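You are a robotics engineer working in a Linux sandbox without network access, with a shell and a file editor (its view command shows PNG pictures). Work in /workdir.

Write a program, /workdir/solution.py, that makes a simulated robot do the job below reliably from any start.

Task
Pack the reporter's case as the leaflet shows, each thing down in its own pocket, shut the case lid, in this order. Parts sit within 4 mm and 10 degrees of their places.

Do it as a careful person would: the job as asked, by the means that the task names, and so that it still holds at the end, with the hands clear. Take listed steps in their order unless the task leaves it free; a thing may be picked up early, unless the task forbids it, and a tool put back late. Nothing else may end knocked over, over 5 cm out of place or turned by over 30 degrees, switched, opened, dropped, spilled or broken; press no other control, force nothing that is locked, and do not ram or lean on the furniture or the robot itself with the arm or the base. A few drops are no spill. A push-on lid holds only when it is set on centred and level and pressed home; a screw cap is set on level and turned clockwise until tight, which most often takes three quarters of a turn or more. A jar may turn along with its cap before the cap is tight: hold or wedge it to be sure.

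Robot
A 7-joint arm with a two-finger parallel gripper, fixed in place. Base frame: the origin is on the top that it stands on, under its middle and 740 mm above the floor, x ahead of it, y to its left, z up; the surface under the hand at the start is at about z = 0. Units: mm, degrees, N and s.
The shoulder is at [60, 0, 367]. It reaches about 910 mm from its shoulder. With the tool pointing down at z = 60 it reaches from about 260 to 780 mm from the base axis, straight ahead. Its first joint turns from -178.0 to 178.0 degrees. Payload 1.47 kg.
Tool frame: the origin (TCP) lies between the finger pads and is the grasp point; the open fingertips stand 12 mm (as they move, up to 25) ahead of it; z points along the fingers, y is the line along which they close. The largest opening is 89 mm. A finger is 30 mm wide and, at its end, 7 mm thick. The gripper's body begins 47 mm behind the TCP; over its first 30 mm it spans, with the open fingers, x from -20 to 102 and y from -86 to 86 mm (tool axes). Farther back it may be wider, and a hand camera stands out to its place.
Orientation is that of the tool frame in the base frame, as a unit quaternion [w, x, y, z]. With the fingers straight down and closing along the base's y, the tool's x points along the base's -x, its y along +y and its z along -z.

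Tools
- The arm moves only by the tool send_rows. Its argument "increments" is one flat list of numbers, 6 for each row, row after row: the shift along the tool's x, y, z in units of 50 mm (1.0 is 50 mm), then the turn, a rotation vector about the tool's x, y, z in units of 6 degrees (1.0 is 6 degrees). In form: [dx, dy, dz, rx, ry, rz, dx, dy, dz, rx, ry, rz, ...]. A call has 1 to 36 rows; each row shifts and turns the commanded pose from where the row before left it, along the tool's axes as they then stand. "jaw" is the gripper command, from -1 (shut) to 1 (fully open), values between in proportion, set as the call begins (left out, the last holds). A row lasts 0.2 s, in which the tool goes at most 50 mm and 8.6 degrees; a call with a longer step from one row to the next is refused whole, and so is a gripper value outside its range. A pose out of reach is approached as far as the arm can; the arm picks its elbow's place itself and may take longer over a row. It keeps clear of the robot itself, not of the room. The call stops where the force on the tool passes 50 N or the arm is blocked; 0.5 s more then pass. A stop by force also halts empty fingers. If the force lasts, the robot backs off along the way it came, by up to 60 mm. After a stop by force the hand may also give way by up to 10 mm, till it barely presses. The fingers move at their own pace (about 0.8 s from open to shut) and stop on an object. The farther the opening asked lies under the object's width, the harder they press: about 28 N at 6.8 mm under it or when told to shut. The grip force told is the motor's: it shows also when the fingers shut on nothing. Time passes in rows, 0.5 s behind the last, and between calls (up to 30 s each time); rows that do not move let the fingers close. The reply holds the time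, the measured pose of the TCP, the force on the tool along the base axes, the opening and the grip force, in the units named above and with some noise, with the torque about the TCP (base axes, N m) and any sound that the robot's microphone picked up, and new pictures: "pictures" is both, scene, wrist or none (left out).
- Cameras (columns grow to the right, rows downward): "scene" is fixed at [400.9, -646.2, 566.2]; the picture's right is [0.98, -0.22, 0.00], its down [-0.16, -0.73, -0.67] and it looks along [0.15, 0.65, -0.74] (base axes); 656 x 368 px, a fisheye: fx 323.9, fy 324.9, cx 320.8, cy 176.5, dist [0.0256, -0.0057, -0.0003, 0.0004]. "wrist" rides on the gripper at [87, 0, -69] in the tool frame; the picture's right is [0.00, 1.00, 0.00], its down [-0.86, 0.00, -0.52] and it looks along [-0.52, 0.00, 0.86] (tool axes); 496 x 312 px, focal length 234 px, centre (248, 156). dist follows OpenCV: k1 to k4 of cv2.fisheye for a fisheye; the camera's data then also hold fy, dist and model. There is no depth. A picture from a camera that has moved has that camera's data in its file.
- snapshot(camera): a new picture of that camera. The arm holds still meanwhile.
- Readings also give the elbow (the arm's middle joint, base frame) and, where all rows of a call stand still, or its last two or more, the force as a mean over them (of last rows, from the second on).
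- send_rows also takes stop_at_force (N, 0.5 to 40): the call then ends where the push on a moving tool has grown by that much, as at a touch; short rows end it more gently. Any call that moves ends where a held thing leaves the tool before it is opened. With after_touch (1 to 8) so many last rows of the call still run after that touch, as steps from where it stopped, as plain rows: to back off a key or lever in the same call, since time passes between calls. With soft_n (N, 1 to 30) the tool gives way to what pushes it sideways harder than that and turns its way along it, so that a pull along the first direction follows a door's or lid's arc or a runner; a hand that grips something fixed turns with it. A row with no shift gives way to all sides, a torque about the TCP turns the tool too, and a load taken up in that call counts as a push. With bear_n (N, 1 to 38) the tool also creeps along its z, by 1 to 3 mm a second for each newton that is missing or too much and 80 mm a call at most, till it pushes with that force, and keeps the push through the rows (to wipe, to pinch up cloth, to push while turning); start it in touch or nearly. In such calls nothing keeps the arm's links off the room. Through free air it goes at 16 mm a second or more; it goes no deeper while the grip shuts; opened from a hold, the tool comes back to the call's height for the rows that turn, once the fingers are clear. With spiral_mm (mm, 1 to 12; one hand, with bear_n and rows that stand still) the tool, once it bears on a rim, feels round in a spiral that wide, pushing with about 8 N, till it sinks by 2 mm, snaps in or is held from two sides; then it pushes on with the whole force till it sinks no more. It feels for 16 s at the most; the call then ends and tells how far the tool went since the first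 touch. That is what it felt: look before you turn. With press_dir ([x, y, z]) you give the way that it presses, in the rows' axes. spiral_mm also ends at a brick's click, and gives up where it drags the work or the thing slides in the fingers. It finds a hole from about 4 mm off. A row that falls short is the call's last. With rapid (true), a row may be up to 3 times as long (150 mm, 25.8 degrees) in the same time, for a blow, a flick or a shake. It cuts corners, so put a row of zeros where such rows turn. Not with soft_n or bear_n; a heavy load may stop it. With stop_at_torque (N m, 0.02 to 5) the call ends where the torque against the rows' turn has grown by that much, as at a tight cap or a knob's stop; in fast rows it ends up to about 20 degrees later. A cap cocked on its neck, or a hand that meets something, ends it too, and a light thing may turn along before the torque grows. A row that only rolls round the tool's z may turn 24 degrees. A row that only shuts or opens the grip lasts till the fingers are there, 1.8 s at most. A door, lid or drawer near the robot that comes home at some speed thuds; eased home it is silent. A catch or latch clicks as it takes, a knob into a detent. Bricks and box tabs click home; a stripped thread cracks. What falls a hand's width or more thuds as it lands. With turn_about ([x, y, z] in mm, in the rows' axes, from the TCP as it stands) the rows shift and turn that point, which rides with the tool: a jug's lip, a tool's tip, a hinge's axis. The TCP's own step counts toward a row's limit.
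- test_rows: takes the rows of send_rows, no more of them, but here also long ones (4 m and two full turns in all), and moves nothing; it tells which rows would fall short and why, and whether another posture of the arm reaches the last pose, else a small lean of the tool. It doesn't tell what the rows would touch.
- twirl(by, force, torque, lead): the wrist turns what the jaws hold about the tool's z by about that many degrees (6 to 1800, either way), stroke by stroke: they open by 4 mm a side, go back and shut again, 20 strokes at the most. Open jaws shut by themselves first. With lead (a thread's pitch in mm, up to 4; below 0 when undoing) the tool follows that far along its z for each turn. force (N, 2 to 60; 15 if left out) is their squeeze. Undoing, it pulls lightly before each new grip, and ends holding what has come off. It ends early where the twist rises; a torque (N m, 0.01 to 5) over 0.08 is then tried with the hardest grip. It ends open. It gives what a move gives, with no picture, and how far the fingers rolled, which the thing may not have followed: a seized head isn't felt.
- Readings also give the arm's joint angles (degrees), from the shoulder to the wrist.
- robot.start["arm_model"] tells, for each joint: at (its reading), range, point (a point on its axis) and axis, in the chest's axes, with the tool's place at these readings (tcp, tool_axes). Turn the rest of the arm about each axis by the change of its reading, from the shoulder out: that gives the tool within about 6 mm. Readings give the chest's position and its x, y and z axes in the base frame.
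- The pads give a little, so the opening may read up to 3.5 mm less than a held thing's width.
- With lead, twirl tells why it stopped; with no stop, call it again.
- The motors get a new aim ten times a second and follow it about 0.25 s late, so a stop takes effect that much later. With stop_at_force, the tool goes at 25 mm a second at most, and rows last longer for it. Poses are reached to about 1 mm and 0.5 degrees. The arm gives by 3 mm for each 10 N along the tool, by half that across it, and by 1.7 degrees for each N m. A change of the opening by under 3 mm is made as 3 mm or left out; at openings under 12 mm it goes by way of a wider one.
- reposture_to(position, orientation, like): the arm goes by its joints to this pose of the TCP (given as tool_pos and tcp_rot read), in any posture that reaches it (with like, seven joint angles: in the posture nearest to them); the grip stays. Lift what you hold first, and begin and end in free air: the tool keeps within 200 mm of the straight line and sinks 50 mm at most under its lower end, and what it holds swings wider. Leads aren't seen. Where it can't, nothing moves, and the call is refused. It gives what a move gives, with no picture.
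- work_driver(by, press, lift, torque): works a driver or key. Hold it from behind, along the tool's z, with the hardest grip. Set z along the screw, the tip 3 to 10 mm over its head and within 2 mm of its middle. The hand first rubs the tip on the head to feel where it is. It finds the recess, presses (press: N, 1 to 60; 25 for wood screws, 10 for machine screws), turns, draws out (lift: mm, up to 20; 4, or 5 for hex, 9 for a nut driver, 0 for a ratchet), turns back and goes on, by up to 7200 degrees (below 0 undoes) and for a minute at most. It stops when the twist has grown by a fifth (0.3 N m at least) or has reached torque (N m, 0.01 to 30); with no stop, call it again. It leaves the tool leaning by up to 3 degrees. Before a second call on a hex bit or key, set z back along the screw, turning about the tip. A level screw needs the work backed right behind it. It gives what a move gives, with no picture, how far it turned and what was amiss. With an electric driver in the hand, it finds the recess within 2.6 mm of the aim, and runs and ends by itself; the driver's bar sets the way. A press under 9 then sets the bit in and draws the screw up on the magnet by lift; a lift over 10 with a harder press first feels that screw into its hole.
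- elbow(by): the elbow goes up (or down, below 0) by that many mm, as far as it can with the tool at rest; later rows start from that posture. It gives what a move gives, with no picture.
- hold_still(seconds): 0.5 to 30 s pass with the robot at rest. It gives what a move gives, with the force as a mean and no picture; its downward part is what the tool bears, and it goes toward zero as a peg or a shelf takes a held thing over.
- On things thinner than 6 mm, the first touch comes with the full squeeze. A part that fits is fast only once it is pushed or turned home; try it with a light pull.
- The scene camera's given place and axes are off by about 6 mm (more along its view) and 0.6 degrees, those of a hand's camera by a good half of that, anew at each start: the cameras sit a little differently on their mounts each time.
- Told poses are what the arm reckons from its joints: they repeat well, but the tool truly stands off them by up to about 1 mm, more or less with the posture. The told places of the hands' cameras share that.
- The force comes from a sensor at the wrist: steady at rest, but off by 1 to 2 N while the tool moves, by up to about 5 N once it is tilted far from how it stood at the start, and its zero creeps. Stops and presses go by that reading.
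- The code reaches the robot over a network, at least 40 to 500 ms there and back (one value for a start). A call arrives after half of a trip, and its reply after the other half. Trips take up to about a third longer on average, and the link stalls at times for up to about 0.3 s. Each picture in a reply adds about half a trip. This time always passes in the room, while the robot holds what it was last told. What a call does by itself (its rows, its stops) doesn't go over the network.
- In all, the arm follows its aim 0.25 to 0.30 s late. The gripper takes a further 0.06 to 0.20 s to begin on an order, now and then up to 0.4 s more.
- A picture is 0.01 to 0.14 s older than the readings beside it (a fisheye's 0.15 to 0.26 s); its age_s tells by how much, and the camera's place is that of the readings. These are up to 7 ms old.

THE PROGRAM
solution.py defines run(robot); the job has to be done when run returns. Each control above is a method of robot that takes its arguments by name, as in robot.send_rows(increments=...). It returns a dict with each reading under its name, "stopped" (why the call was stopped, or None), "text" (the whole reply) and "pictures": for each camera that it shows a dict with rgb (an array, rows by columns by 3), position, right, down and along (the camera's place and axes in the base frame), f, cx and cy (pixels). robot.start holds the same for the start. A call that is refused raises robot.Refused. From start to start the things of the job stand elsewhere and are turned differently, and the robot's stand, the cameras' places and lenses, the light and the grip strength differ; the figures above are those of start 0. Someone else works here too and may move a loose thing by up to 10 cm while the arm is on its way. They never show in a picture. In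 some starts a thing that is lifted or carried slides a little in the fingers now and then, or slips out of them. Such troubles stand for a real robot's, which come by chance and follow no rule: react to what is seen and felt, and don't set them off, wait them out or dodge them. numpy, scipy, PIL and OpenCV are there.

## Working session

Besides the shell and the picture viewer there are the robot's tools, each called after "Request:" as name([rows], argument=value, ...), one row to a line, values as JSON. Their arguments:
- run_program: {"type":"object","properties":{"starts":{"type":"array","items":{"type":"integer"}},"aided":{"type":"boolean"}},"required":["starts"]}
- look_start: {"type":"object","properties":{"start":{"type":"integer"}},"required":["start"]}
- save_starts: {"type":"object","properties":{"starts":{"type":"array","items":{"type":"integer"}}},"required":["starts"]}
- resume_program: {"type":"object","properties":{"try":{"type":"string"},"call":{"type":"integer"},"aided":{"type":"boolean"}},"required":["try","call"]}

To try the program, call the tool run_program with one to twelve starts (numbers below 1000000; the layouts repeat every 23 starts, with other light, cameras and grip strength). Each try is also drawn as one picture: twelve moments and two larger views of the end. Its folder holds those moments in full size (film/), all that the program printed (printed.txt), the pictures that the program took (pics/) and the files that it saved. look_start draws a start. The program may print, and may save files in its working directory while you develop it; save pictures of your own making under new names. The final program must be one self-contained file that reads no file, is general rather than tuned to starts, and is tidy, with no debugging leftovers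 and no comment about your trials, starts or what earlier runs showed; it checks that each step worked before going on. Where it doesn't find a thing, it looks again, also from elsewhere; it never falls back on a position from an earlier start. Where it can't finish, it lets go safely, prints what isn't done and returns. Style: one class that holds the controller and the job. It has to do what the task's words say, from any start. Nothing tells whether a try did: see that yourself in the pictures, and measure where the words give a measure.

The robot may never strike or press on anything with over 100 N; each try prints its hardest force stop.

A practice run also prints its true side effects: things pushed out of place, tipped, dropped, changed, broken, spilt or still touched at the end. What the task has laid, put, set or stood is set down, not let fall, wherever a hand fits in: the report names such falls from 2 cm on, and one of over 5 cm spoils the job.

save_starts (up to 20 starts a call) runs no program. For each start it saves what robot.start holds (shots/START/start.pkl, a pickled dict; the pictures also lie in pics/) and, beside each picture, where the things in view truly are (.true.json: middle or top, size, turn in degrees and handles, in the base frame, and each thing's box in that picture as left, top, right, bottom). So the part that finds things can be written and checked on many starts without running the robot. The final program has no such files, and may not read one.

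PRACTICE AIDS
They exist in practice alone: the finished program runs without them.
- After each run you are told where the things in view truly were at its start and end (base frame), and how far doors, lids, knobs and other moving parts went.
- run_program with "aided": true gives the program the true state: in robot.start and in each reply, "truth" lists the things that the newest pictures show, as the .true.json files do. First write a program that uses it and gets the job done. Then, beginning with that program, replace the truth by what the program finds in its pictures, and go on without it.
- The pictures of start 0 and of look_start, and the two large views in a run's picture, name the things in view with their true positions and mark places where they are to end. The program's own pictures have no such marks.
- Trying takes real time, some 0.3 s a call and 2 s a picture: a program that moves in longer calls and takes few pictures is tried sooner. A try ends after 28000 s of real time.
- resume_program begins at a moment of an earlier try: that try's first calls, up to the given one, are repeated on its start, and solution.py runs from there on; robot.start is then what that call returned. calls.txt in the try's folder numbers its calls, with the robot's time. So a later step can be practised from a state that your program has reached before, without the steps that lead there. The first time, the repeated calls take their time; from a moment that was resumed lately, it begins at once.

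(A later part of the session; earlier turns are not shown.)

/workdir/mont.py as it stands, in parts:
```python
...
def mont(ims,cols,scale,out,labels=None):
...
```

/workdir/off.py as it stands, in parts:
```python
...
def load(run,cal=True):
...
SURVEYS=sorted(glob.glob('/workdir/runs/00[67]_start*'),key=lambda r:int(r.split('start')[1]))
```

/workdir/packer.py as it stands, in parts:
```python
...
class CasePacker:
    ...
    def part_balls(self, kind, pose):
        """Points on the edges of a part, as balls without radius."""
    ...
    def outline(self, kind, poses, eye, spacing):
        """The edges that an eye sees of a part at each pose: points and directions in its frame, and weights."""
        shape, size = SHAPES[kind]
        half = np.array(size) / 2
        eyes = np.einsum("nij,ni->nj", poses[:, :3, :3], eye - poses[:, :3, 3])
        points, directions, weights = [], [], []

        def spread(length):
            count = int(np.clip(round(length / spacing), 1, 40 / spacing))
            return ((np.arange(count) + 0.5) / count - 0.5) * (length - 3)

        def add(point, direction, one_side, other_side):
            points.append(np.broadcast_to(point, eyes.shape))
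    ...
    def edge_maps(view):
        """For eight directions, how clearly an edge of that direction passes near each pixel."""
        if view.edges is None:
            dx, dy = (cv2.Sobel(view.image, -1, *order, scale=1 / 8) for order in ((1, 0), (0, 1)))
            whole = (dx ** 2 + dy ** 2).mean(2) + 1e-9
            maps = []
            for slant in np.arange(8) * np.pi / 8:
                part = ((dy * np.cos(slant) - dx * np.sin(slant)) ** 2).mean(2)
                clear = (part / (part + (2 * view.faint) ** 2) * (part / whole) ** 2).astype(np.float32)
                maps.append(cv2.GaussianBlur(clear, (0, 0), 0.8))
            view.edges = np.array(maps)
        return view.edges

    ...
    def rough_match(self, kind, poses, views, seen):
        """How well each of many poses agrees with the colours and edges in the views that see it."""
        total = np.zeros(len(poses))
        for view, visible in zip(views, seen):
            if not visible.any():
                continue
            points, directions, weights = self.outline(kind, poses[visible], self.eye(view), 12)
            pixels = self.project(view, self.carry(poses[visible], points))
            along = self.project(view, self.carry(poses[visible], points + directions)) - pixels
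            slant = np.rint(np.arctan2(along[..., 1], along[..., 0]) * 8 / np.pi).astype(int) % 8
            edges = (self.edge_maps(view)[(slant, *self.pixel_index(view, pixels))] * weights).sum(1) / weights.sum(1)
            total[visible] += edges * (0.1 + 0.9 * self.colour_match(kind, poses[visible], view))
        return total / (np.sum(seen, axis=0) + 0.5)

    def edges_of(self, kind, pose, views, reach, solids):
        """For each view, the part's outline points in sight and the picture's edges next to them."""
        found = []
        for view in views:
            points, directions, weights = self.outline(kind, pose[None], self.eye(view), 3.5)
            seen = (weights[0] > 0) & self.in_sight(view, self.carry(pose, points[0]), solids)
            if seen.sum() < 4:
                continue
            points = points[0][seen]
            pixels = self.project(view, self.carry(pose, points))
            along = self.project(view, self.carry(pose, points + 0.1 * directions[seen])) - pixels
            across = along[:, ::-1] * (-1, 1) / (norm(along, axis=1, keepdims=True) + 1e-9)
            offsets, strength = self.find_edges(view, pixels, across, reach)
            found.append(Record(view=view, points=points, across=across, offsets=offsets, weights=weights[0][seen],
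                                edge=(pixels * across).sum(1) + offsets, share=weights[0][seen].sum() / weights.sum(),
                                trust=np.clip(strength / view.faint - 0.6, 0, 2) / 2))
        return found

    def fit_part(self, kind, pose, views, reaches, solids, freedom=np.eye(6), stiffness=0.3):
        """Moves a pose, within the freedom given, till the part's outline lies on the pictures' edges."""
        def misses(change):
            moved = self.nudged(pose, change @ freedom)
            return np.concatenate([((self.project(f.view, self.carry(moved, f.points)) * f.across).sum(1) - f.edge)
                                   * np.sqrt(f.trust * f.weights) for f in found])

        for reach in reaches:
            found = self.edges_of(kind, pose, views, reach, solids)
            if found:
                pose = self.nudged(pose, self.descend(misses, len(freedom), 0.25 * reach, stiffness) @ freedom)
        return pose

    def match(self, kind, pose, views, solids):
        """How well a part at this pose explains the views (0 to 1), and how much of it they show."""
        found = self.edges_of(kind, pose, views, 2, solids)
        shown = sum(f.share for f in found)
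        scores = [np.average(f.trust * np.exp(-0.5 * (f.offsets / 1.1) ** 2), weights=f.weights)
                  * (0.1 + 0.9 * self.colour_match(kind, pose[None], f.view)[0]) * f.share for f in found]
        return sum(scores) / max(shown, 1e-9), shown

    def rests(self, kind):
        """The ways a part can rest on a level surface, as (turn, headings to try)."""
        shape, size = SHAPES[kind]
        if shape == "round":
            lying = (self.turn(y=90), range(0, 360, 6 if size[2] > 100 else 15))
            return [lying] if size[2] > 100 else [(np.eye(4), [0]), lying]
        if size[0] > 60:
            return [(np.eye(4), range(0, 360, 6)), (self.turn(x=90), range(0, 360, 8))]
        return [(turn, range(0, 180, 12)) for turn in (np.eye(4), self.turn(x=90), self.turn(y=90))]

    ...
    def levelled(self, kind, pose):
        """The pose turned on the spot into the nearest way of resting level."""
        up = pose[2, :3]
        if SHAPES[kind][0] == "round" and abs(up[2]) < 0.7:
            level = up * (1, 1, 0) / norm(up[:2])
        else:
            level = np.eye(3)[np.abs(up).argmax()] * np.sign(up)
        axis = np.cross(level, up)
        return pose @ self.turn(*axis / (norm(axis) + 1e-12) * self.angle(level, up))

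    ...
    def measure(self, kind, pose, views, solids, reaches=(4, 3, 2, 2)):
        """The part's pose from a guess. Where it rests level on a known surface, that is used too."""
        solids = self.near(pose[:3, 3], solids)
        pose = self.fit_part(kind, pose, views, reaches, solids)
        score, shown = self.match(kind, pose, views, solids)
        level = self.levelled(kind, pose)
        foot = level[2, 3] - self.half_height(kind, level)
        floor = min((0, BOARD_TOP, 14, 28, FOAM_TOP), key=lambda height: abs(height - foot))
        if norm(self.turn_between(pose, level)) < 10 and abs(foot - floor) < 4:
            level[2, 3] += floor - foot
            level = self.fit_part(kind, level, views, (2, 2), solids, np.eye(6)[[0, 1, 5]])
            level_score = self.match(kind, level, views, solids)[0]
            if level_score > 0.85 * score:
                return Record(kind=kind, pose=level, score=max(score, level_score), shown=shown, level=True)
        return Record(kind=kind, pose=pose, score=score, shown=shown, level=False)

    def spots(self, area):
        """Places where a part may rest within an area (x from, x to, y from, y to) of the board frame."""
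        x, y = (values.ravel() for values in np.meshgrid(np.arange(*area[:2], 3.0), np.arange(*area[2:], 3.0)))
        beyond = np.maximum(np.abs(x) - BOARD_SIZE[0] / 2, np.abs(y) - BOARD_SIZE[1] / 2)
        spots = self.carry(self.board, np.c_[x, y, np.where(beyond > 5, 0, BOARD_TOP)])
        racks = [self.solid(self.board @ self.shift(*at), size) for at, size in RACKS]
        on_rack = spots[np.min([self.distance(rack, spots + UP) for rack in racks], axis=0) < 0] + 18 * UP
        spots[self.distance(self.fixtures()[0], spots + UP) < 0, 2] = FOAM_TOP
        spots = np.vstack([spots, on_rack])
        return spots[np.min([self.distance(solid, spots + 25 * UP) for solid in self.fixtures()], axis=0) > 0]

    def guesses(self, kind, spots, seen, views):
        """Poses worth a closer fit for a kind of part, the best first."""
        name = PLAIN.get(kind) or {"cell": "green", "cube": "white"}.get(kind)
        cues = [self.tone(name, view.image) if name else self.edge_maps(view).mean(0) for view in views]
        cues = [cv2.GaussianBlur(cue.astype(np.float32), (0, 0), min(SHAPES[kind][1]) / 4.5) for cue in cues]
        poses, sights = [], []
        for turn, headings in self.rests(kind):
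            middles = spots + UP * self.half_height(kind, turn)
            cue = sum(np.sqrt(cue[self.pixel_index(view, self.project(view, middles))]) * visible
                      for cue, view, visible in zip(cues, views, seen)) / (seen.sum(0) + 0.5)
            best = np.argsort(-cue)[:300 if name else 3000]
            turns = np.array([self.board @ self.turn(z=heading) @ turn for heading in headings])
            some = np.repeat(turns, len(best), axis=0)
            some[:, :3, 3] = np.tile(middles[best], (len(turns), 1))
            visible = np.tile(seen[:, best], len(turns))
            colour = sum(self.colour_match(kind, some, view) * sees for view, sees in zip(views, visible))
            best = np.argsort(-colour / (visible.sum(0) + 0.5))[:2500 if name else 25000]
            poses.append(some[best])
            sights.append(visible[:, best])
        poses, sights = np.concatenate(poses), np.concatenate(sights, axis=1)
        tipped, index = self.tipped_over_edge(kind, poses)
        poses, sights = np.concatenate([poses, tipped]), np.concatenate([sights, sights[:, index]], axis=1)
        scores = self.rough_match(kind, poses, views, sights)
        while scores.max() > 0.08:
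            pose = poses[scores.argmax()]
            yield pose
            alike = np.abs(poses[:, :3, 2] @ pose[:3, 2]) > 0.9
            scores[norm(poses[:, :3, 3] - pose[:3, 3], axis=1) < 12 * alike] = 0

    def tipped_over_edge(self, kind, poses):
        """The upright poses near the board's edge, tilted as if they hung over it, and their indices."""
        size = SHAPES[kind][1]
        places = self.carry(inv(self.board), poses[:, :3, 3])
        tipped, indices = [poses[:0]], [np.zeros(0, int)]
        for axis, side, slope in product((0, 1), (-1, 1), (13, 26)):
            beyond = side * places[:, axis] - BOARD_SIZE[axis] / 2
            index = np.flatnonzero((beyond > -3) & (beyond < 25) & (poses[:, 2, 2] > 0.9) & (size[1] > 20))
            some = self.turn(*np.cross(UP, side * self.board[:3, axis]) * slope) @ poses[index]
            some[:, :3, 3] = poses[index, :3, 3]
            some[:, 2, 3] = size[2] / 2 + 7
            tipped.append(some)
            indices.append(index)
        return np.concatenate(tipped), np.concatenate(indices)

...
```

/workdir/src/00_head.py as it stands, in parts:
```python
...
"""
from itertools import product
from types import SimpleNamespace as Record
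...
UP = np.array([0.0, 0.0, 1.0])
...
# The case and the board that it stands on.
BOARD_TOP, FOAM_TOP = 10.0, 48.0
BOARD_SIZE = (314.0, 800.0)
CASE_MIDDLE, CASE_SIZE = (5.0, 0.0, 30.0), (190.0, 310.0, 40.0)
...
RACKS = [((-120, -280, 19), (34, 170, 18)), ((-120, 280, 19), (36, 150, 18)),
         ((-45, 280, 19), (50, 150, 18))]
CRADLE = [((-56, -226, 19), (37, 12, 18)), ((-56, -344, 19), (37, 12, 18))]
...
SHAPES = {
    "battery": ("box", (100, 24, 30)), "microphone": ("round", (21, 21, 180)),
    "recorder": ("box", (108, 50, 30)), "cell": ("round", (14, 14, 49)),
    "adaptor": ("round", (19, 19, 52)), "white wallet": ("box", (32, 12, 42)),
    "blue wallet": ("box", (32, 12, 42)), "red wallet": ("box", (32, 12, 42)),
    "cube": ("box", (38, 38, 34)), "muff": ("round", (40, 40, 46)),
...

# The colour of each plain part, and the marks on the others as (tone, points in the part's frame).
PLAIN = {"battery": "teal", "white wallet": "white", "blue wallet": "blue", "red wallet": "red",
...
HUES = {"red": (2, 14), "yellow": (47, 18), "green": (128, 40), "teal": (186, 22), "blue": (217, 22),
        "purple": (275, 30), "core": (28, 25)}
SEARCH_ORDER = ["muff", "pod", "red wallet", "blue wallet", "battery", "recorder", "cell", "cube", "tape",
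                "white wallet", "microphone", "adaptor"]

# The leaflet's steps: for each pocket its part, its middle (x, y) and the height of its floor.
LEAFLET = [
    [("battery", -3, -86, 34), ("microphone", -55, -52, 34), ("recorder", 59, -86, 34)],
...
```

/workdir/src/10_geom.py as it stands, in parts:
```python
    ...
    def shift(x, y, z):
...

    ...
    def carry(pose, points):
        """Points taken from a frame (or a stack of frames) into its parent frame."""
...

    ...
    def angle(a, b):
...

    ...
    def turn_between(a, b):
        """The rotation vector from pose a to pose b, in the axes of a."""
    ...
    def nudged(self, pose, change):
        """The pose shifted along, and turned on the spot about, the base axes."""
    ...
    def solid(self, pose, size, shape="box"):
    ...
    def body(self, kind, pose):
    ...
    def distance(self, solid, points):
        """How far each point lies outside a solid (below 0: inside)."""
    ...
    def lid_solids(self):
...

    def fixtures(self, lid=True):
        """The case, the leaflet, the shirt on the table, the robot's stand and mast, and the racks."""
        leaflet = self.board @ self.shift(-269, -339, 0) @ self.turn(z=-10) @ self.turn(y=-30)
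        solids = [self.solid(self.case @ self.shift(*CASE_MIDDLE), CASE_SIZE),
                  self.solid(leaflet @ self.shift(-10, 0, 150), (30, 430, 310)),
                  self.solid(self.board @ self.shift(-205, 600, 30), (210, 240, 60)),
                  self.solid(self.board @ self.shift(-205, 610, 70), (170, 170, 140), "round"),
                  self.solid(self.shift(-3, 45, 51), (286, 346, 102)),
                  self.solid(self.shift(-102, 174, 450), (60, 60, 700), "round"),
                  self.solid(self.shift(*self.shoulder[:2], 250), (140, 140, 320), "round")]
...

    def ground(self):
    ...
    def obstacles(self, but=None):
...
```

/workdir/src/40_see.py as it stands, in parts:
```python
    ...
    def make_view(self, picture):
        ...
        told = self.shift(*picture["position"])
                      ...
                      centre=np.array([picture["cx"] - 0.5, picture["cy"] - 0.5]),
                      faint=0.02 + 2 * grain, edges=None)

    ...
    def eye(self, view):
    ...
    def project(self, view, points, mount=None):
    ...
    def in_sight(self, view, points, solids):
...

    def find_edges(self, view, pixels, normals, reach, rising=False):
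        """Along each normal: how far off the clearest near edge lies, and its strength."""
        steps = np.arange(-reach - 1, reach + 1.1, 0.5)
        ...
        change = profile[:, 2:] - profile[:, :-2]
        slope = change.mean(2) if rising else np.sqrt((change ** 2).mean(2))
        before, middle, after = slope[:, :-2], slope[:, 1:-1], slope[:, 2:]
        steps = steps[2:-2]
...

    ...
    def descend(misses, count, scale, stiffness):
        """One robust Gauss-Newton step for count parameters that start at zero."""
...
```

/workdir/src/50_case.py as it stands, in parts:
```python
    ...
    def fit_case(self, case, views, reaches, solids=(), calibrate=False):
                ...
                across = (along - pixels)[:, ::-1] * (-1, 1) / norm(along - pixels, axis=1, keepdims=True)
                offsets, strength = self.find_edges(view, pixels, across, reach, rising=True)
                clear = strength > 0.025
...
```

View /workdir/v/a.png

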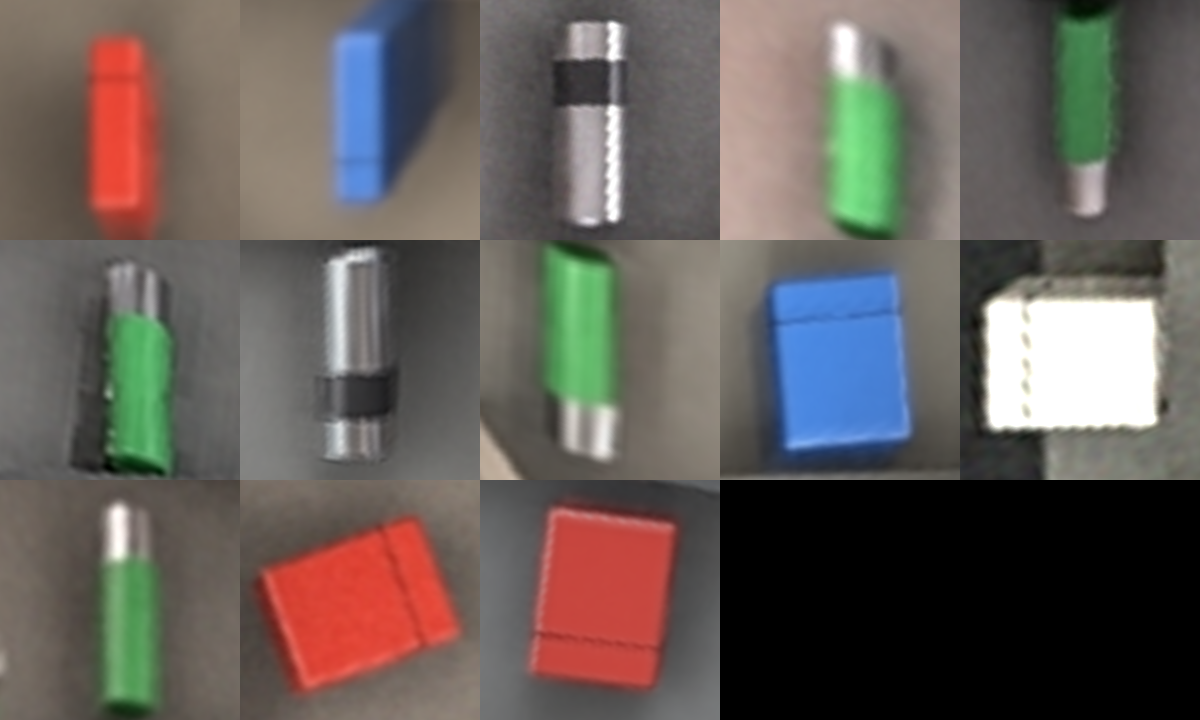

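```bash
cd /workdir && python3 - <<'E'
import re
h=open('src/00_head.py').read()
a=h.index('# The colour of each plain part');b=h.index('HUES =')
h=h[:a]+'''# How the parts look: the profiles (z, radius) of those that taper, and the bevels of the boxes.
PROFILES = {
    "microphone": [(-90, 10), (30, 10), (31, 10.5), (90, 10.5)],
    "muff": [(-23, 16.5), (-18, 20), (13, 20), (23, 16)],
    "pod": [(-13, 17.5), (-11, 19.7), (10.5, 20), (13, 18)],
}
BEVELS = {"recorder": 2.0, "battery": 1.5}

# Printed edges, each with 1 where it is lighter inside or above, -1 where darker and 0 where either:
# panels (x from, x to, half width) and discs (x, radius) on the top, and bands (z) round the side.
PANELS = {"recorder": [(-51, -22, 20, 1), (-11.2, 28.2, 17.3, 1)]}
DISCS = {"recorder": [(39.3, 7, 0)], "cube": [(0, 11, -1)], "tape": [(0, 11, -1)], "adaptor": [(0, 7.7, -1)]}
BANDS = {"adaptor": [(3.7, -1), (15, 1)], "cell": [(10.7, 0)], "microphone": [(30, 1)]}


def ring(radius, z):
    return [(radius * np.cos(a), radius * np.sin(a), z) for a in np.arange(8) * np.pi / 4]


def flank(radius, *heights):
    return [(radius * np.cos(a), radius * np.sin(a), z) for z in heights for a in (-0.7, 0, 0.7)]


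# The tones seen at points of a part, and contrasts as (face, dark points, light points).
# A round part is taken with its x towards the camera.
PLAIN = {"battery": "teal", "white wallet": "white", "blue wallet": "blue", "red wallet": "red",
         "muff": "yellow", "pod": "purple"}
TONES = {
    **{kind: [(tone, np.array(list(product((-0.27, 0.27), repeat=3))) * SHAPES[kind][1])]
       for kind, tone in PLAIN.items()},
    "recorder": [("red", [(39, 0, 15)])],
    "microphone": [("grey", [(0, 0, z) for z in range(-75, 80, 25)])],
    "cell": [("green", flank(5, -18, -10, -2, 5)), ("grey", [(0, 0, 22)])],
    "adaptor": [("grey", [(0, 0, -15), (0, 0, 5), (0, 0, 22)])],
    "cube": [("white", ring(15, 17))],
    "tape": [("grey", ring(17, 12.5)), ("core", ring(7, 12.5))],
}
CONTRASTS = {
    "recorder": [((0, 0, 1), [(x, y, 15) for x in (-16.5, -16.5, 33) for y in (-13, 13)],
                  [(x, y, 15) for x in (-30, -5, 22) for y in (-13, 13)])],
    "microphone": [((1, 0, 0), flank(10, -70, -30, 0, 22), flank(10, 35, 50, 70, 85))],
    "adaptor": [((0, 0, 1), ring(5.8, 26), ring(8.8, 26)), ((0, 0, 1), ring(13, 26), ring(8.8, 26)),
                ((1, 0, 0), flank(9.5, 7, 9, 12), flank(9.5, -15, -1, 20))],
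    "cube": [((0, 0, 1), ring(6, 17), ring(15, 17))],
    "tape": [((0, 0, 1), ring(6, 12.5), ring(17, 12.5))],
}

# Contrasts too fine to search by, which tell a part's ends apart: a battery's dots, a wallet's seam.
SEAM = [(face, [(x, y, z) for z in (11, 11)], [(x, y, z) for z in (8, 14)])
        for x, y, face in [(16 * s, y, (s, 0, 0)) for s in (-1, 1) for y in (-2, 0, 2)]
        + [(x, 6 * s, (0, s, 0)) for s in (-1, 1) for x in range(-12, 13, 4)]]
FINE_MARKS = {
    **{kind: SEAM for kind in SHAPES if "wallet" in kind},
    "battery": [((0, 0, 1), [(x, 6, 15) for x in range(20, 39, 2)], [(x, 0, 15) for x in range(20, 39, 2)])],
}

# What a search for a part looks for first: a tone, or else many edges, at this point of it.
CUES = {**{kind: (tone, (0, 0, 0)) for kind, tone in PLAIN.items()},
        "recorder": ("red", (39, 0, 15)), "microphone": (None, (0, 0, 60)), "cell": ("green", (0, 0, -6)),
        "adaptor": (None, (0, 0, 20)), "cube": ("white", (0, 0, 8)), "tape": (None, (0, 0, 10))}
'''+h[b:]
h=h.replace("from itertools import product","from functools import lru_cache\nfrom itertools import product")
open('src/00_head.py','w').write(h)

s=open('src/40_see.py').read()
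s=s.replace('''    def find_edges(self, view, pixels, normals, reach, rising=False):
        """Along each normal: how far off the clearest near edge lies, and its strength."""''','''    def find_edges(self, view, pixels, normals, reach, sense):
        """Along each normal: how far off the clearest near edge lies, and its strength.

        The sense is 1 for an edge from dark to light, -1 for the other way and 0 for any edge.
        """''')
s=s.replace('''        slope = change.mean(2) if rising else np.sqrt((change ** 2).mean(2))
''','''        sense = np.reshape(sense, (-1, 1))
        slope = np.where(sense, sense * change.mean(2), np.sqrt((change ** 2).mean(2)))
''')
open('src/40_see.py','w').write(s)
s=open('src/50_case.py').read()
s=s.replace("reach, rising=True)","reach, 1)")
open('src/50_case.py','w').write(s)
E
cat > src/60_parts.py <<'E'
    # ------------------------------------------------------------------ matching parts to pictures

    @staticmethod
    def ramp(value, low, high):
        return np.clip((value - low) / (high - low), 0, 1)

    def tone(self, name, view):
        """How well each pixel matches a tone, from 0 to 1."""
        if name not in view.tones:
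            red, green, blue = np.moveaxis(view.image, -1, 0)
            bright = view.image.max(-1)
            vivid = np.ptp(view.image, axis=-1) / bright
            if name in HUES:
                hue, width = HUES[name]
                off = np.degrees(np.arctan2(np.sqrt(3) * (green - blue), 2 * red - green - blue)) - hue
                match = self.ramp(np.abs((off + 180) % 360 - 180), width, 0.6 * width) * self.ramp(vivid, 0.15, 0.35)
                match = (np.maximum(match, self.ramp(bright, 0.8, 0.5)) if name == "core"
                         else match * self.ramp(bright, 0.2, 0.4))
            else:
                match = self.ramp(vivid, 0.5, 0.3) * (self.ramp(bright, 1.1, 1.6) if name == "white" else 1)
            view.tones[name] = match.astype(np.float32)
        return view.tones[name]

    @staticmethod
    def profile(kind):
        width, _, length = SHAPES[kind][1]
        return np.array(PROFILES.get(kind, [(-length / 2, width / 2), (length / 2, width / 2)]), float)

    @lru_cache(maxsize=None)
    def wires(self, kind, spacing):
        """Points on a part's edges, each with its direction, the two faces there, a weight and a sense."""
        shape, size = SHAPES[kind]
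        half, found = np.array(size) / 2, []

        def straight(start, end, *rest):
            length = norm(end - start)
            count = int(np.clip(round(length / spacing), 1, 40 / spacing))
            for place in (np.arange(count) + 0.5) / count * (length - 3) + 1.5:
                found.append((start + place * (end - start) / length, (end - start) / length, *rest))

        def circle(x, z, radius, faces, *rest):
            for bearing in np.linspace(0, 2 * np.pi, max(8, int(6 * radius / spacing)), endpoint=False):
                out = np.array([np.cos(bearing), np.sin(bearing), 0])
                found.append(((x, 0, z) + radius * out, np.cross(UP, out), *[a * UP + b * out for a, b in faces], *rest))

        if shape == "box":
            for axis, one, other in product(range(3), (-1, 1), (-1, 1)):
                along, a, b = np.roll(np.eye(3), -axis, axis=0) * [[1], [one], [other]]
                for face, inward in ((a, b), (b, a)):
                    middle = (a + b) * half - BEVELS.get(kind, 0.6) * inward
                    straight(middle - along * half, middle + along * half, face, (a + b) / np.sqrt(2), 0, 0)
        else:
            knots = self.profile(kind)
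            slopes = np.diff(np.vstack([knots[0] * (1, 0), knots, knots[-1] * (1, 0)]), axis=0)
            faces = slopes[:, ::-1] * (-1, 1) / norm(slopes, axis=1, keepdims=True)
            for (z, radius), below, above in zip(knots, faces, faces[1:]):
                circle(0, z, radius, (below, above), 0.6 * (below @ above < 0.5), 0)
        for start, end, width, sense in PANELS.get(kind, []):
            corners = np.c_[(start, end, end, start), (-width, -width, width, width), np.full(4, half[2])]
            for a, b in zip(corners, np.roll(corners, -1, axis=0)):
                straight(a, b, UP, UP, 3, sense)
        for x, radius, sense in DISCS.get(kind, []):
            circle(x, half[2], radius, [(1, 0)] * 2, 2, sense)
        for z, sense in BANDS.get(kind, []):
            circle(0, z, half[0], [(0, 1)] * 2, 1.5, sense)
        return [np.array(column, float) for column in zip(*found)]

    def eyes(self, poses, view):
        """Where the camera is in each pose's frame."""
        return np.einsum("nij,ni->nj", poses[:, :3, :3], self.eye(view) - poses[:, :3, 3])

    def outline(self, kind, poses, view, spacing):
        """The edges that a view shows of a part at each pose: points, directions, weights and senses."""
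        points, directions, one, other, weight, senses = self.wires(kind, spacing)
        eyes = self.eyes(poses, view)
        one, other = ((eyes @ face.T - (points * face).sum(1)) / norm(eyes, axis=1)[:, None] for face in (one, other))
        weights = [((one > 0) ^ (other > 0)) + weight * (np.minimum(one, other) > 0) * (one + other > 0.7)]
        points = [np.broadcast_to(points, (len(poses),) + points.shape)]
        if SHAPES[kind][0] == "round":
            heights, radii = self.profile(kind).T
            low, high = heights[radii > radii.max() - 1][[0, -1]]
            away = np.hypot(eyes[:, 0], eyes[:, 1])
            count = int(np.clip((high - low) / spacing, 2, 70 / spacing))
            for side, z in product((-1, 1), np.linspace(low + 3, high - 3, count)):
                radius = np.interp(z, heights, radii)
                bearing = np.arctan2(eyes[:, 1], eyes[:, 0]) + side * np.arccos(radius / np.maximum(away, radius))
                points.append(np.c_[radius * np.cos(bearing), radius * np.sin(bearing), z + 0 * bearing][:, None])
                weights.append((away > 0.25 * np.abs(eyes[:, 2]) + radius)[:, None])
                directions, senses = np.vstack([directions, UP]), np.append(senses, 0)
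        return np.concatenate(points, 1), directions, np.concatenate(weights, 1), senses

    @staticmethod
    def edge_maps(view):
        """For eight directions, how clearly an edge of that direction passes near each pixel."""
        if view.edges is None:
            dx, dy = (cv2.Sobel(view.image, -1, *order, scale=1 / 8) for order in ((1, 0), (0, 1)))
            whole = (dx ** 2 + dy ** 2).mean(2) + 1e-9
            maps = []
            for slant in np.arange(8) * np.pi / 8:
                part = ((dy * np.cos(slant) - dx * np.sin(slant)) ** 2).mean(2)
                clear = (part / (part + (2 * view.faint) ** 2) * (part / whole) ** 2).astype(np.float32)
                maps.append(cv2.GaussianBlur(clear, (0, 0), 0.8))
            view.edges = np.array(maps)
        return view.edges

    def pixel_index(self, view, points):
        pixels = np.clip(np.rint(self.project(view, points)), 0, np.array(view.image.shape[1::-1]) - 1)
        return pixels[..., 1].astype(int), pixels[..., 0].astype(int)

    def fronted(self, kind, poses, view):
        """The poses, those of a round part turned about its axis till x points to the camera."""
        if SHAPES[kind][0] == "box":
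            return poses
        eyes, turned = self.eyes(poses, view), poses.copy()
        turned[:, :3, :3] @= Rotation.from_rotvec(np.arctan2(eyes[:, 1:2], eyes[:, :1]) * UP).as_matrix()
        return turned

    def contrasts(self, marks, poses, view):
        """For each mark and pose: how much lighter its light points look, and how well its face shows."""
        eyes, light = self.eyes(poses, view), np.log(view.image.mean(2))
        for face, *points in marks:
            dark, bright = (light[self.pixel_index(view, self.carry(poses, some))] for some in points)
            yield bright - dark, self.ramp(eyes @ face / norm(eyes, axis=1), 0.3, 0.8)

    def colour_match(self, kind, poses, view):
        """How well the view's colours agree with the part at each pose, from 0 to 1."""
        poses = self.fronted(kind, poses, view)
        tones = np.prod([self.tone(name, view)[self.pixel_index(view, self.carry(poses, points))].mean(1)
                         for name, points in TONES[kind]], axis=0)
        agreed, weight = 0.07 if kind in CONTRASTS else 0.1, 0.1
        for lighter, shown in self.contrasts(CONTRASTS.get(kind, []), poses, view):
            agreed, weight = agreed + shown * np.clip(lighter / 0.25, -1, 1).mean(1), weight + shown
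        return tones * np.maximum(agreed / weight, 0)

    def rough_match(self, kind, poses, views, seen):
        """How well each of many poses agrees with the colours and edges in the views that see it."""
        total = np.zeros(len(poses))
        for view, visible in zip(views, seen):
            if not visible.any():
                continue
            points, directions, weights, _ = self.outline(kind, poses[visible], view, 12)
            which, wire = np.nonzero(weights)
            owners = poses[visible][which]
            at = np.einsum("nij,nj->ni", owners[:, :3, :3], points[which, wire]) + owners[:, :3, 3]
            along = self.project(view, at + np.einsum("nij,nj->ni", owners[:, :3, :3], directions[wire]))
            along -= self.project(view, at)
            slant = np.rint(np.arctan2(along[:, 1], along[:, 0]) * 8 / np.pi).astype(int) % 8
            clear = self.edge_maps(view)[(slant, *self.pixel_index(view, at))] * weights[which, wire]
            edges = np.bincount(which, clear, len(weights)) / (weights.sum(1) + 1e-9)
            total[visible] += edges * (0.1 + 0.9 * self.colour_match(kind, poses[visible], view))
        return total / (np.sum(seen, axis=0) + 0.5)

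    def edges_of(self, kind, pose, views, reach, solids):
        """For each view, the part's outline points in sight and the picture's edges next to them."""
        found = []
        for view in views:
            (points,), directions, (weights,), senses = self.outline(kind, pose[None], view, 2.5)
            seen = (weights > 0) & self.in_sight(view, self.carry(pose, points), solids)
            if seen.sum() < 4:
                continue
            points = points[seen]
            pixels = self.project(view, self.carry(pose, points))
            along = self.project(view, self.carry(pose, points + 0.1 * directions[seen])) - pixels
            across = along[:, ::-1] * (1, -1) / (norm(along, axis=1, keepdims=True) + 1e-9)
            offsets, strength = self.find_edges(view, pixels, across, reach, senses[seen])
            found.append(Record(view=view, points=points, across=across, offsets=offsets, weights=weights[seen],
                                edge=(pixels * across).sum(1) + offsets, share=weights[seen].sum() / weights.sum(),
                                trust=np.clip(strength / view.faint - 0.6, 0, 2) / 2))
        return found

    def fit_part(self, kind, pose, views, reaches, solids, freedom=np.eye(6), stiffness=0.3):
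        """Moves a pose, within the freedom given, till the part's outline lies on the pictures' edges."""
        def misses(change):
            moved = self.nudged(pose, change @ freedom)
            return np.concatenate([((self.project(f.view, self.carry(moved, f.points)) * f.across).sum(1) - f.edge)
                                   * np.sqrt(f.trust * f.weights) for f in found])

        for reach in reaches:
            found = self.edges_of(kind, pose, views, reach, solids)
            if found:
                pose = self.nudged(pose, self.descend(misses, len(freedom), 0.25 * reach, stiffness) @ freedom)
        return pose

    def match(self, kind, pose, views, solids):
        """How well a part at this pose explains the views (0 to 1), and how much of it they show."""
        found = self.edges_of(kind, pose, views, 2, solids)
        shown = sum(f.share for f in found)
        scores = [np.average(f.trust * np.exp(-0.5 * (f.offsets / 1.1) ** 2), weights=f.weights)
                  * (0.1 + 0.9 * self.colour_match(kind, pose[None], f.view)[0]) * f.share for f in found]
        return sum(scores) / max(shown, 1e-9), shown

    # ------------------------------------------------------------------ finding the parts

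    def rests(self, kind):
        """The ways a part can rest on a level surface, as (turn, headings to try)."""
        shape, size = SHAPES[kind]
        if shape == "round":
            lying = (self.turn(y=90), range(0, 360, 3 if size[2] > 100 else 15))
            return [lying] if size[2] > 100 else [(np.eye(4), [0]), lying]
        if size[0] > 60:
            return [(np.eye(4), range(0, 360, 6)), (self.turn(x=90), range(0, 360, 8))]
        return [(turn, range(0, 180, 12)) for turn in (np.eye(4), self.turn(x=90), self.turn(y=90))]

    def half_height(self, kind, pose):
        shape, size = SHAPES[kind]
        lean = np.abs(pose[2, :3])
        return (lean @ size if shape == "box" else np.hypot(*lean[:2]) * size[0] + lean[2] * size[2]) / 2

    def levelled(self, kind, pose):
        """The pose turned on the spot into the nearest way of resting level."""
        up = pose[2, :3]
        if SHAPES[kind][0] == "round" and abs(up[2]) < 0.7:
            level = up * (1, 1, 0) / norm(up[:2])
        else:
            level = np.eye(3)[np.abs(up).argmax()] * np.sign(up)
        axis = np.cross(level, up)
        return pose @ self.turn(*axis / (norm(axis) + 1e-12) * self.angle(level, up))

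    def near(self, point, solids, within=150):
        return [solid for solid in solids if self.distance(solid, point) < within]

    def right_way_round(self, kind, pose, views):
        """Of the poses with the same outline, the one that the part's fine marks speak for."""
        if kind not in FINE_MARKS:
            return pose @ self.turn(x=180) if kind == "tape" and pose[2, 2] < 0 else pose
        poses = np.array([pose @ self.turn(*half_turn) for half_turn in 180 * np.eye(4, 3, -1)])
        votes = 0.15 * poses[:, 2, 2]
        for view in views:
            if self.in_sight(view, pose[None, :3, 3], self.lid_solids())[0]:
                marks = list(self.contrasts(FINE_MARKS[kind], poses, view))
                votes += (sum(lighter.mean(1) * shown for lighter, shown in marks)
                          / (sum(shown for _, shown in marks) + 0.5))
        return poses[votes.argmax()]

    def measure(self, kind, pose, views, solids, reaches=(4, 3, 2, 2)):
        """The part's pose from a guess. Where it rests level on a known surface, that is used too."""
        solids = self.near(pose[:3, 3], solids)
        pose = self.fit_part(kind, pose, views, reaches, solids)
        score, shown = self.match(kind, pose, views, solids)
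        level = self.levelled(kind, pose)
        foot = level[2, 3] - self.half_height(kind, level)
        floors = [0, BOARD_TOP, RACK_TOP, FOAM_TOP, CRADLE_FLOOR if kind == "microphone" else BOARD_TOP]
        floors += [RACK_FLOOR] * len(self.near(np.append(pose[:2, 3], RACK_FLOOR), self.racks(), 0))
        floor = min(floors, key=lambda height: abs(height - foot))
        if norm(self.turn_between(pose, level)) < 10 and abs(foot - floor) < 4:
            level[2, 3] += floor - foot
            level = self.fit_part(kind, level, views, (2, 2), solids, np.eye(6)[[0, 1, 5]])
            level_score = self.match(kind, level, views, solids)[0]
            if level_score > 0.85 * score:
                return Record(kind=kind, pose=level, score=max(score, level_score), shown=shown, level=True)
        return Record(kind=kind, pose=pose, score=score, shown=shown, level=False)

    def plausible(self, fit, but=None):
        """Whether a part could be there: resting on something, and neither in a rack nor in another part."""
        points = self.part_balls(fit.kind, fit.pose)[:, :3]
        inner = (points + fit.pose[:3, 3]) / 2
        others = [self.body(thing.kind, thing.pose) for thing in self.things if thing is not but]
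        in_rack = fit.level and abs(points[:, 2].min() - RACK_FLOOR) < 0.5 and SHAPES[fit.kind][1][1] < 20
        firm = self.ground() + ([] if in_rack and fit.pose[2, 2] > 0.9 else self.racks())
        return (all(self.distance(solid, inner).min() > 0 for solid in others + firm)
                and all(self.distance(solid, points).min() > -4 for solid in firm)
                and any(self.distance(solid, points).min() < 4 for solid in self.ground() + self.fixtures() + others))

    def spots(self, area):
        """Places where a part may rest within an area (x from, x to, y from, y to) of the board frame."""
        x, y = (values.ravel() for values in np.meshgrid(np.arange(*area[:2], 2.5), np.arange(*area[2:], 2.5)))
        beyond = np.maximum(np.abs(x) - BOARD_SIZE[0] / 2, np.abs(y) - BOARD_SIZE[1] / 2)
        flat = self.carry(self.board, np.c_[x, y, 0 * x])
        rack = np.min([self.distance(solid, flat + 20 * UP) for solid in self.racks()], axis=0) < 0
        case = self.distance(self.fixtures()[0], flat + 20 * UP) < 0
        cradle = (np.abs(x - CRADLE[0][0][0]) < 4) & (y < -CASE_SIZE[1] / 2)
        levels = ((beyond > -3, 0), ((beyond < 8) & ~rack & ~case, BOARD_TOP), (rack, RACK_FLOOR), (rack, RACK_TOP),
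                  (cradle, CRADLE_FLOOR), (case, FOAM_TOP))
        spots = np.vstack([flat[where] + height * UP for where, height in levels])
        return spots[np.min([self.distance(solid, spots + 25 * UP) for solid in self.fixtures()], axis=0) > 0]

    def guesses(self, kind, spots, seen, views):
        """Poses worth a closer fit for a kind of part, the best first."""
        name, anchor = CUES[kind]
        cues = [self.tone(name, view) if name else self.edge_maps(view).mean(0) for view in views]
        cues = [cv2.GaussianBlur(cue, (0, 0), min(SHAPES[kind][1]) / 4.5) for cue in cues]
        poses, sights = [], []
        for turn, headings in self.rests(kind):
            anchors = spots + UP * (self.half_height(kind, turn) + turn[2, :3] @ anchor)
            cue = sum(np.sqrt(cue[self.pixel_index(view, anchors)]) * visible
                      for cue, view, visible in zip(cues, views, seen)) / (seen.sum(0) + 0.5)
            best = np.argsort(-cue)[:(500 if name in HUES else 3000) * min(self.missing(kind), 3)]
            turns = np.array([self.board @ self.turn(z=heading) @ turn for heading in headings])
            some = np.repeat(turns, len(best), axis=0)
            some[:, :3, 3] = np.tile(anchors[best], (len(turns), 1)) - some[:, :3, :3] @ anchor
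            visible = np.tile(seen[:, best], len(turns))
            tipped, index = self.tipped_over_edge(kind, some)
            some, visible = np.concatenate([some, tipped]), np.concatenate([visible, visible[:, index]], axis=1)
            colour = sum(self.colour_match(kind, some, view) * sees for view, sees in zip(views, visible))
            best = np.argsort(-colour / (visible.sum(0) + 0.5))[:15000 if kind == "white wallet" else 4000]
            poses.append(some[best])
            sights.append(visible[:, best])
        poses = np.concatenate(poses)
        scores = self.rough_match(kind, poses, views, np.concatenate(sights, axis=1))
        while scores.max() > 0.05:
            pose = poses[scores.argmax()]
            yield pose
            alike = poses[:, :3, 2] @ pose[:3, 2] > 0.9
            scores[norm(poses[:, :3, 3] - pose[:3, 3], axis=1) < 12 * alike] = 0

    def tipped_over_edge(self, kind, poses):
        """The upright poses near the board's edge, tilted as if they hung over it, and their indices."""
        size = SHAPES[kind][1]
        places = self.carry(inv(self.board), poses[:, :3, 3])
        tipped, indices = [poses[:0]], [np.zeros(0, int)]
        for axis, side, slope in product((0, 1), (-1, 1), (13, 26)):
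            beyond = side * places[:, axis] - BOARD_SIZE[axis] / 2
            index = np.flatnonzero((beyond > -3) & (beyond < 25) & (poses[:, 2, 2] > 0.9) & (size[1] > 20))
            some = self.turn(*np.cross(UP, side * self.board[:3, axis]) * slope) @ poses[index]
            some[:, :3, 3] = poses[index, :3, 3]
            some[:, 2, 3] = size[2] / 2 + 7
            tipped.append(some)
            indices.append(index)
        return np.concatenate(tipped), np.concatenate(indices)

    def missing(self, kind):
        return (sum(pocket.kind == kind for pocket in self.pockets)
                - sum(thing.kind == kind for thing in self.things))

    def detect(self, views, area, least=0.3):
        """Adds the missing parts that the views show within the area, the clearest matches first."""
        spots = self.spots(area)
        seen = np.array([self.in_sight(view, spots + 30 * UP, self.fixtures()) for view in views])
        free, fits = seen.sum(0) >= 2, []
        for thing in self.things:
            free &= self.distance(self.body(thing.kind, thing.pose), spots + 8 * UP) > 0
        for kind in filter(self.missing, SHAPES if free.any() else ()):
            for guess in islice(self.guesses(kind, spots[free], seen[:, free], views), 3 + 5 * self.missing(kind)):
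                fits.append(self.measure(kind, guess, views, self.obstacles()))
        self.dbg.setdefault('fits', []).extend(fits)  # DEV
        for fit in sorted(fits, key=lambda fit: -fit.score * fit.shown / (fit.shown + 0.5)):
            if self.missing(fit.kind) and self.plausible(fit):
                score, shown = self.match(fit.kind, fit.pose, views, self.near(fit.pose[:3, 3], self.obstacles()))
                fit.score = score  # DEV
                if score > least and shown > 1:
                    self.things.append(Record(kind=fit.kind, pose=self.right_way_round(fit.kind, fit.pose, views),
                                              level=fit.level, views=list(views), pocket=None, grip=None))
                    fit.used = self.things[-1]  # DEV

E
python3 - <<'E'
h=open('/workdir/src/00_head.py').read()
h=h.replace("from itertools import product","from itertools import islice, product")
h=h.replace("BOARD_TOP, FOAM_TOP = 10.0, 48.0","BOARD_TOP, RACK_FLOOR, CRADLE_FLOOR, RACK_TOP, FOAM_TOP = 10.0, 14.0, 15.7, 28.0, 48.0")
a=h.index('SEARCH_ORDER');b=h.index("\n# The leaflet's steps")
h=h[:a]+h[b:]
open('/workdir/src/00_head.py','w').write(h)
s=open('/workdir/src/10_geom.py').read()
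s=s.replace('''    def fixtures(self''','''    def racks(self):
        return [self.solid(self.board @ self.shift(*at), size) for at, size in RACKS]

    def fixtures(self''')
open('/workdir/src/10_geom.py','w').write(s)
s=open('/workdir/src/40_see.py').read()
s=s.replace("edges=None)","edges=None, tones={})")
open('/workdir/src/40_see.py','w').write(s)
E
cat > t_det.py <<'E'
from off import *
import sys
from multiprocessing import Pool
cv2.setNumThreads(1)
NAME={'field recorder':'recorder','interview microphone':'microphone','teal battery pack':'battery','green spare cell':'cell','barrel adaptor':'adaptor','red card wallet':'red wallet','blue card wallet':'blue wallet','white card wallet':'white wallet','gaffer tape roll':'tape','purple earphone pod':'pod','yellow wind muff':'muff','news cube':'cube'}
def one(r):
    p,V,T=load(r);t0=time.time();out=[];p.dbg={}
    side=lambda v:p.carry(inv(p.case),p.eye(v))[1]>0
    A=[v for v in V[4:] if not side(v)];B=[v for v in V[4:] if side(v)]
    p.detect(A+B,(-230,200,-480,500))
    s=r.split('_')[-1]+' %.0fs '%(time.time()-t0)
    for k in SHAPES:
        tr=[np.array(t['centre']) for t in T if NAME.get(t['name'])==k]
        F=[f for f in p.dbg['fits'] if f.kind==k]
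        used=[f for f in F if hasattr(f,'used')]
        rest=max([f.score for f in F if p.plausible(f)]+[0])
        s+=k[:4]+':'
        for f in used:
            e=min([norm(f.pose[:3,3]-c) for c in tr]+[999])
            s+='%d%s%s,'%(f.score*100,'' if e<1.3 else '(E%.1f)'%e if e<25 else '(?)' if e==999 else '(BAD)','' if f.level else 't%d'%p.angle(f.used.pose[:3,2],UP))
            if k in('battery','recorder'):
                y=[t['yaw'] for t in T if NAME.get(t['name'])==k][0];d=(np.degrees(np.arctan2(*f.used.pose[1::-1,0]))-y+180)%360-180
                if abs(d)>1: s+='(yaw%.0f)'%d
            if f.used.pose[2,2]<-.5: s+='(UPSIDE)'
        s+=('MISS' if p.missing(k) else '')+'/%d '%(rest*100)
    pickle.dump([(t.kind,t.pose,t.level) for t in p.things],open(r+'/things.pkl','wb'))
    so=[p.body(t.kind,t.pose) for t in p.things]
    mont([wire(p,v,so,1.13) for v in A+B],3,1,r+'/det.png')
    return s
if __name__=='__main__':
    R=[r for r in SURVEYS if len(sys.argv)<2 or r.split('start')[1] in sys.argv[1:]]
    with Pool(2) as P:
        for s in P.imap(one,R): print(s,flush=True)
E
OMP_NUM_THREADS=1 python3 t_det.py
```

```text
start0 54s batt:55,(yaw-2)/0 micr:65,/18 reco:MISS/41 cell:81(E1.6),57,50,55,/22 adap:48,59,53,/0 whit:90,/59 blue:79,/0 red :92(E1.3),/43 cube:50(?),/32 muff:77,/0 pod:83,/0 tape:80,/0 
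start1 55s batt:60,/0 micr:52(E1.4),/0 reco:73,/24 cell:52,63(E1.4),72,45(E1.3),/0 adap:66,63(E1.3),58,/40 whit:86(E1.4),/51 blue:81(E1.4),/0 red :88,/19 cube:52(E2.6),/0 muff:68(E1.4),/0 pod:78(E1.4),/0 tape:83,/0 
start2 49s batt:87,/0 micr:61,/21 reco:77,/33 cell:80,72,71,66,/0 adap:65,69,51,/26 whit:MISS/0 blue:86,/0 red :85,/12 cube:85(?),/0 muff:MISS/26 pod:87,/0 tape:87,/0 
start3 53s batt:66,/0 micr:63,/20 reco:74,/50 cell:77,61,61,60,/0 adap:81,81,67,/38 whit:92,/0 blue:91,/23 red :83,/72 cube:47(?),/0 muff:81,/0 pod:92t30,/0 tape:89,/0 
start4 49s batt:61,/0 micr:69,/25 reco:68,/19 cell:73,79,85(E1.6),55(E1.4),/0 adap:66,66,61,/41 whit:82,/53 blue:83,/0 red :78,/19 cube:52(E2.0),/0 muff:60,/0 pod:78,/0 tape:81t25,/28 
start5 40s batt:69,(yaw2)/0 micr:66,/0 reco:66,/23 cell:82(E1.6),58,56,64,/23 adap:68,66,58,/0 whit:95,/59 blue:76,/0 red :88,/0 cube:MISS/0 muff:71,/0 pod:83(E1.4),/0 tape:88,/0 
start9 49s batt:62,/0 micr:67,/14 reco:69,/10 cell:70,59,54,51,/0 adap:52,62,46,/45 whit:94,/55 blue:73,/0 red :91,/0 cube:92t24,/0 muff:47,/0 pod:80,/0 tape:82(E1.4)t26,/37 
start10 50s batt:66,/0 micr:65,/27 reco:41(BAD),(yaw44)/22 cell:63,66,61,46,/0 adap:82,68,74(E1.4),/40 whit:96,/51 blue:70,/21 red :93,/13 cube:89t21,/33 muff:82,/0 pod:91(E1.3)t23,/0 tape:83,/0 
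start11 53s batt:61,(yaw-1)/0 micr:66,/24 reco:MISS/24 cell:61,62(E1.4),54,53,/0 adap:48,56,55,/36 whit:82,/0 blue:68,/0 red :91,/0 cube:86(E1.3)t26,/35 muff:60,/0 pod:80,/0 tape:82,/39 
start12 51s batt:62,/0 micr:80,/0 reco:MISS/0 cell:77,78,81,81,/33 adap:65,66,60,/34 whit:92,/65 blue:83,/0 red :86,/0 cube:MISS/27 muff:48,/0 pod:80,/0 tape:91,/0 
start16 57s batt:70,/0 micr:57,/27 reco:60,/38 cell:66,60,58(E1.7),35(E1.3),/0 adap:73,70,70,/35 whit:77,/0 blue:81,/0 red :81(E1.6),/37 cube:94,/0 muff:80,/0 pod:85,/0 tape:78,/0 
start18 56s batt:61,/0 micr:59,/24 reco:MISS/27 cell:63(E1.8),54(E1.9),54,54,/0 adap:62,66(E1.5),61,/38 whit:93,/60 blue:79,/0 red :84,/24 cube:48(?),/33 muff:74,/0 pod:86(E1.7)t32,/0 tape:88,/24 
start20 53s batt:74(E2.4),/0 micr:67,/23 reco:MISS/23 cell:68,71,66,78,/21 adap:70,68,65,/41 whit:86,/53 blue:85,/0 red :82,/49 cube:86(?)t17,/0 muff:61,/0 pod:83,/0 tape:85,/0 
```

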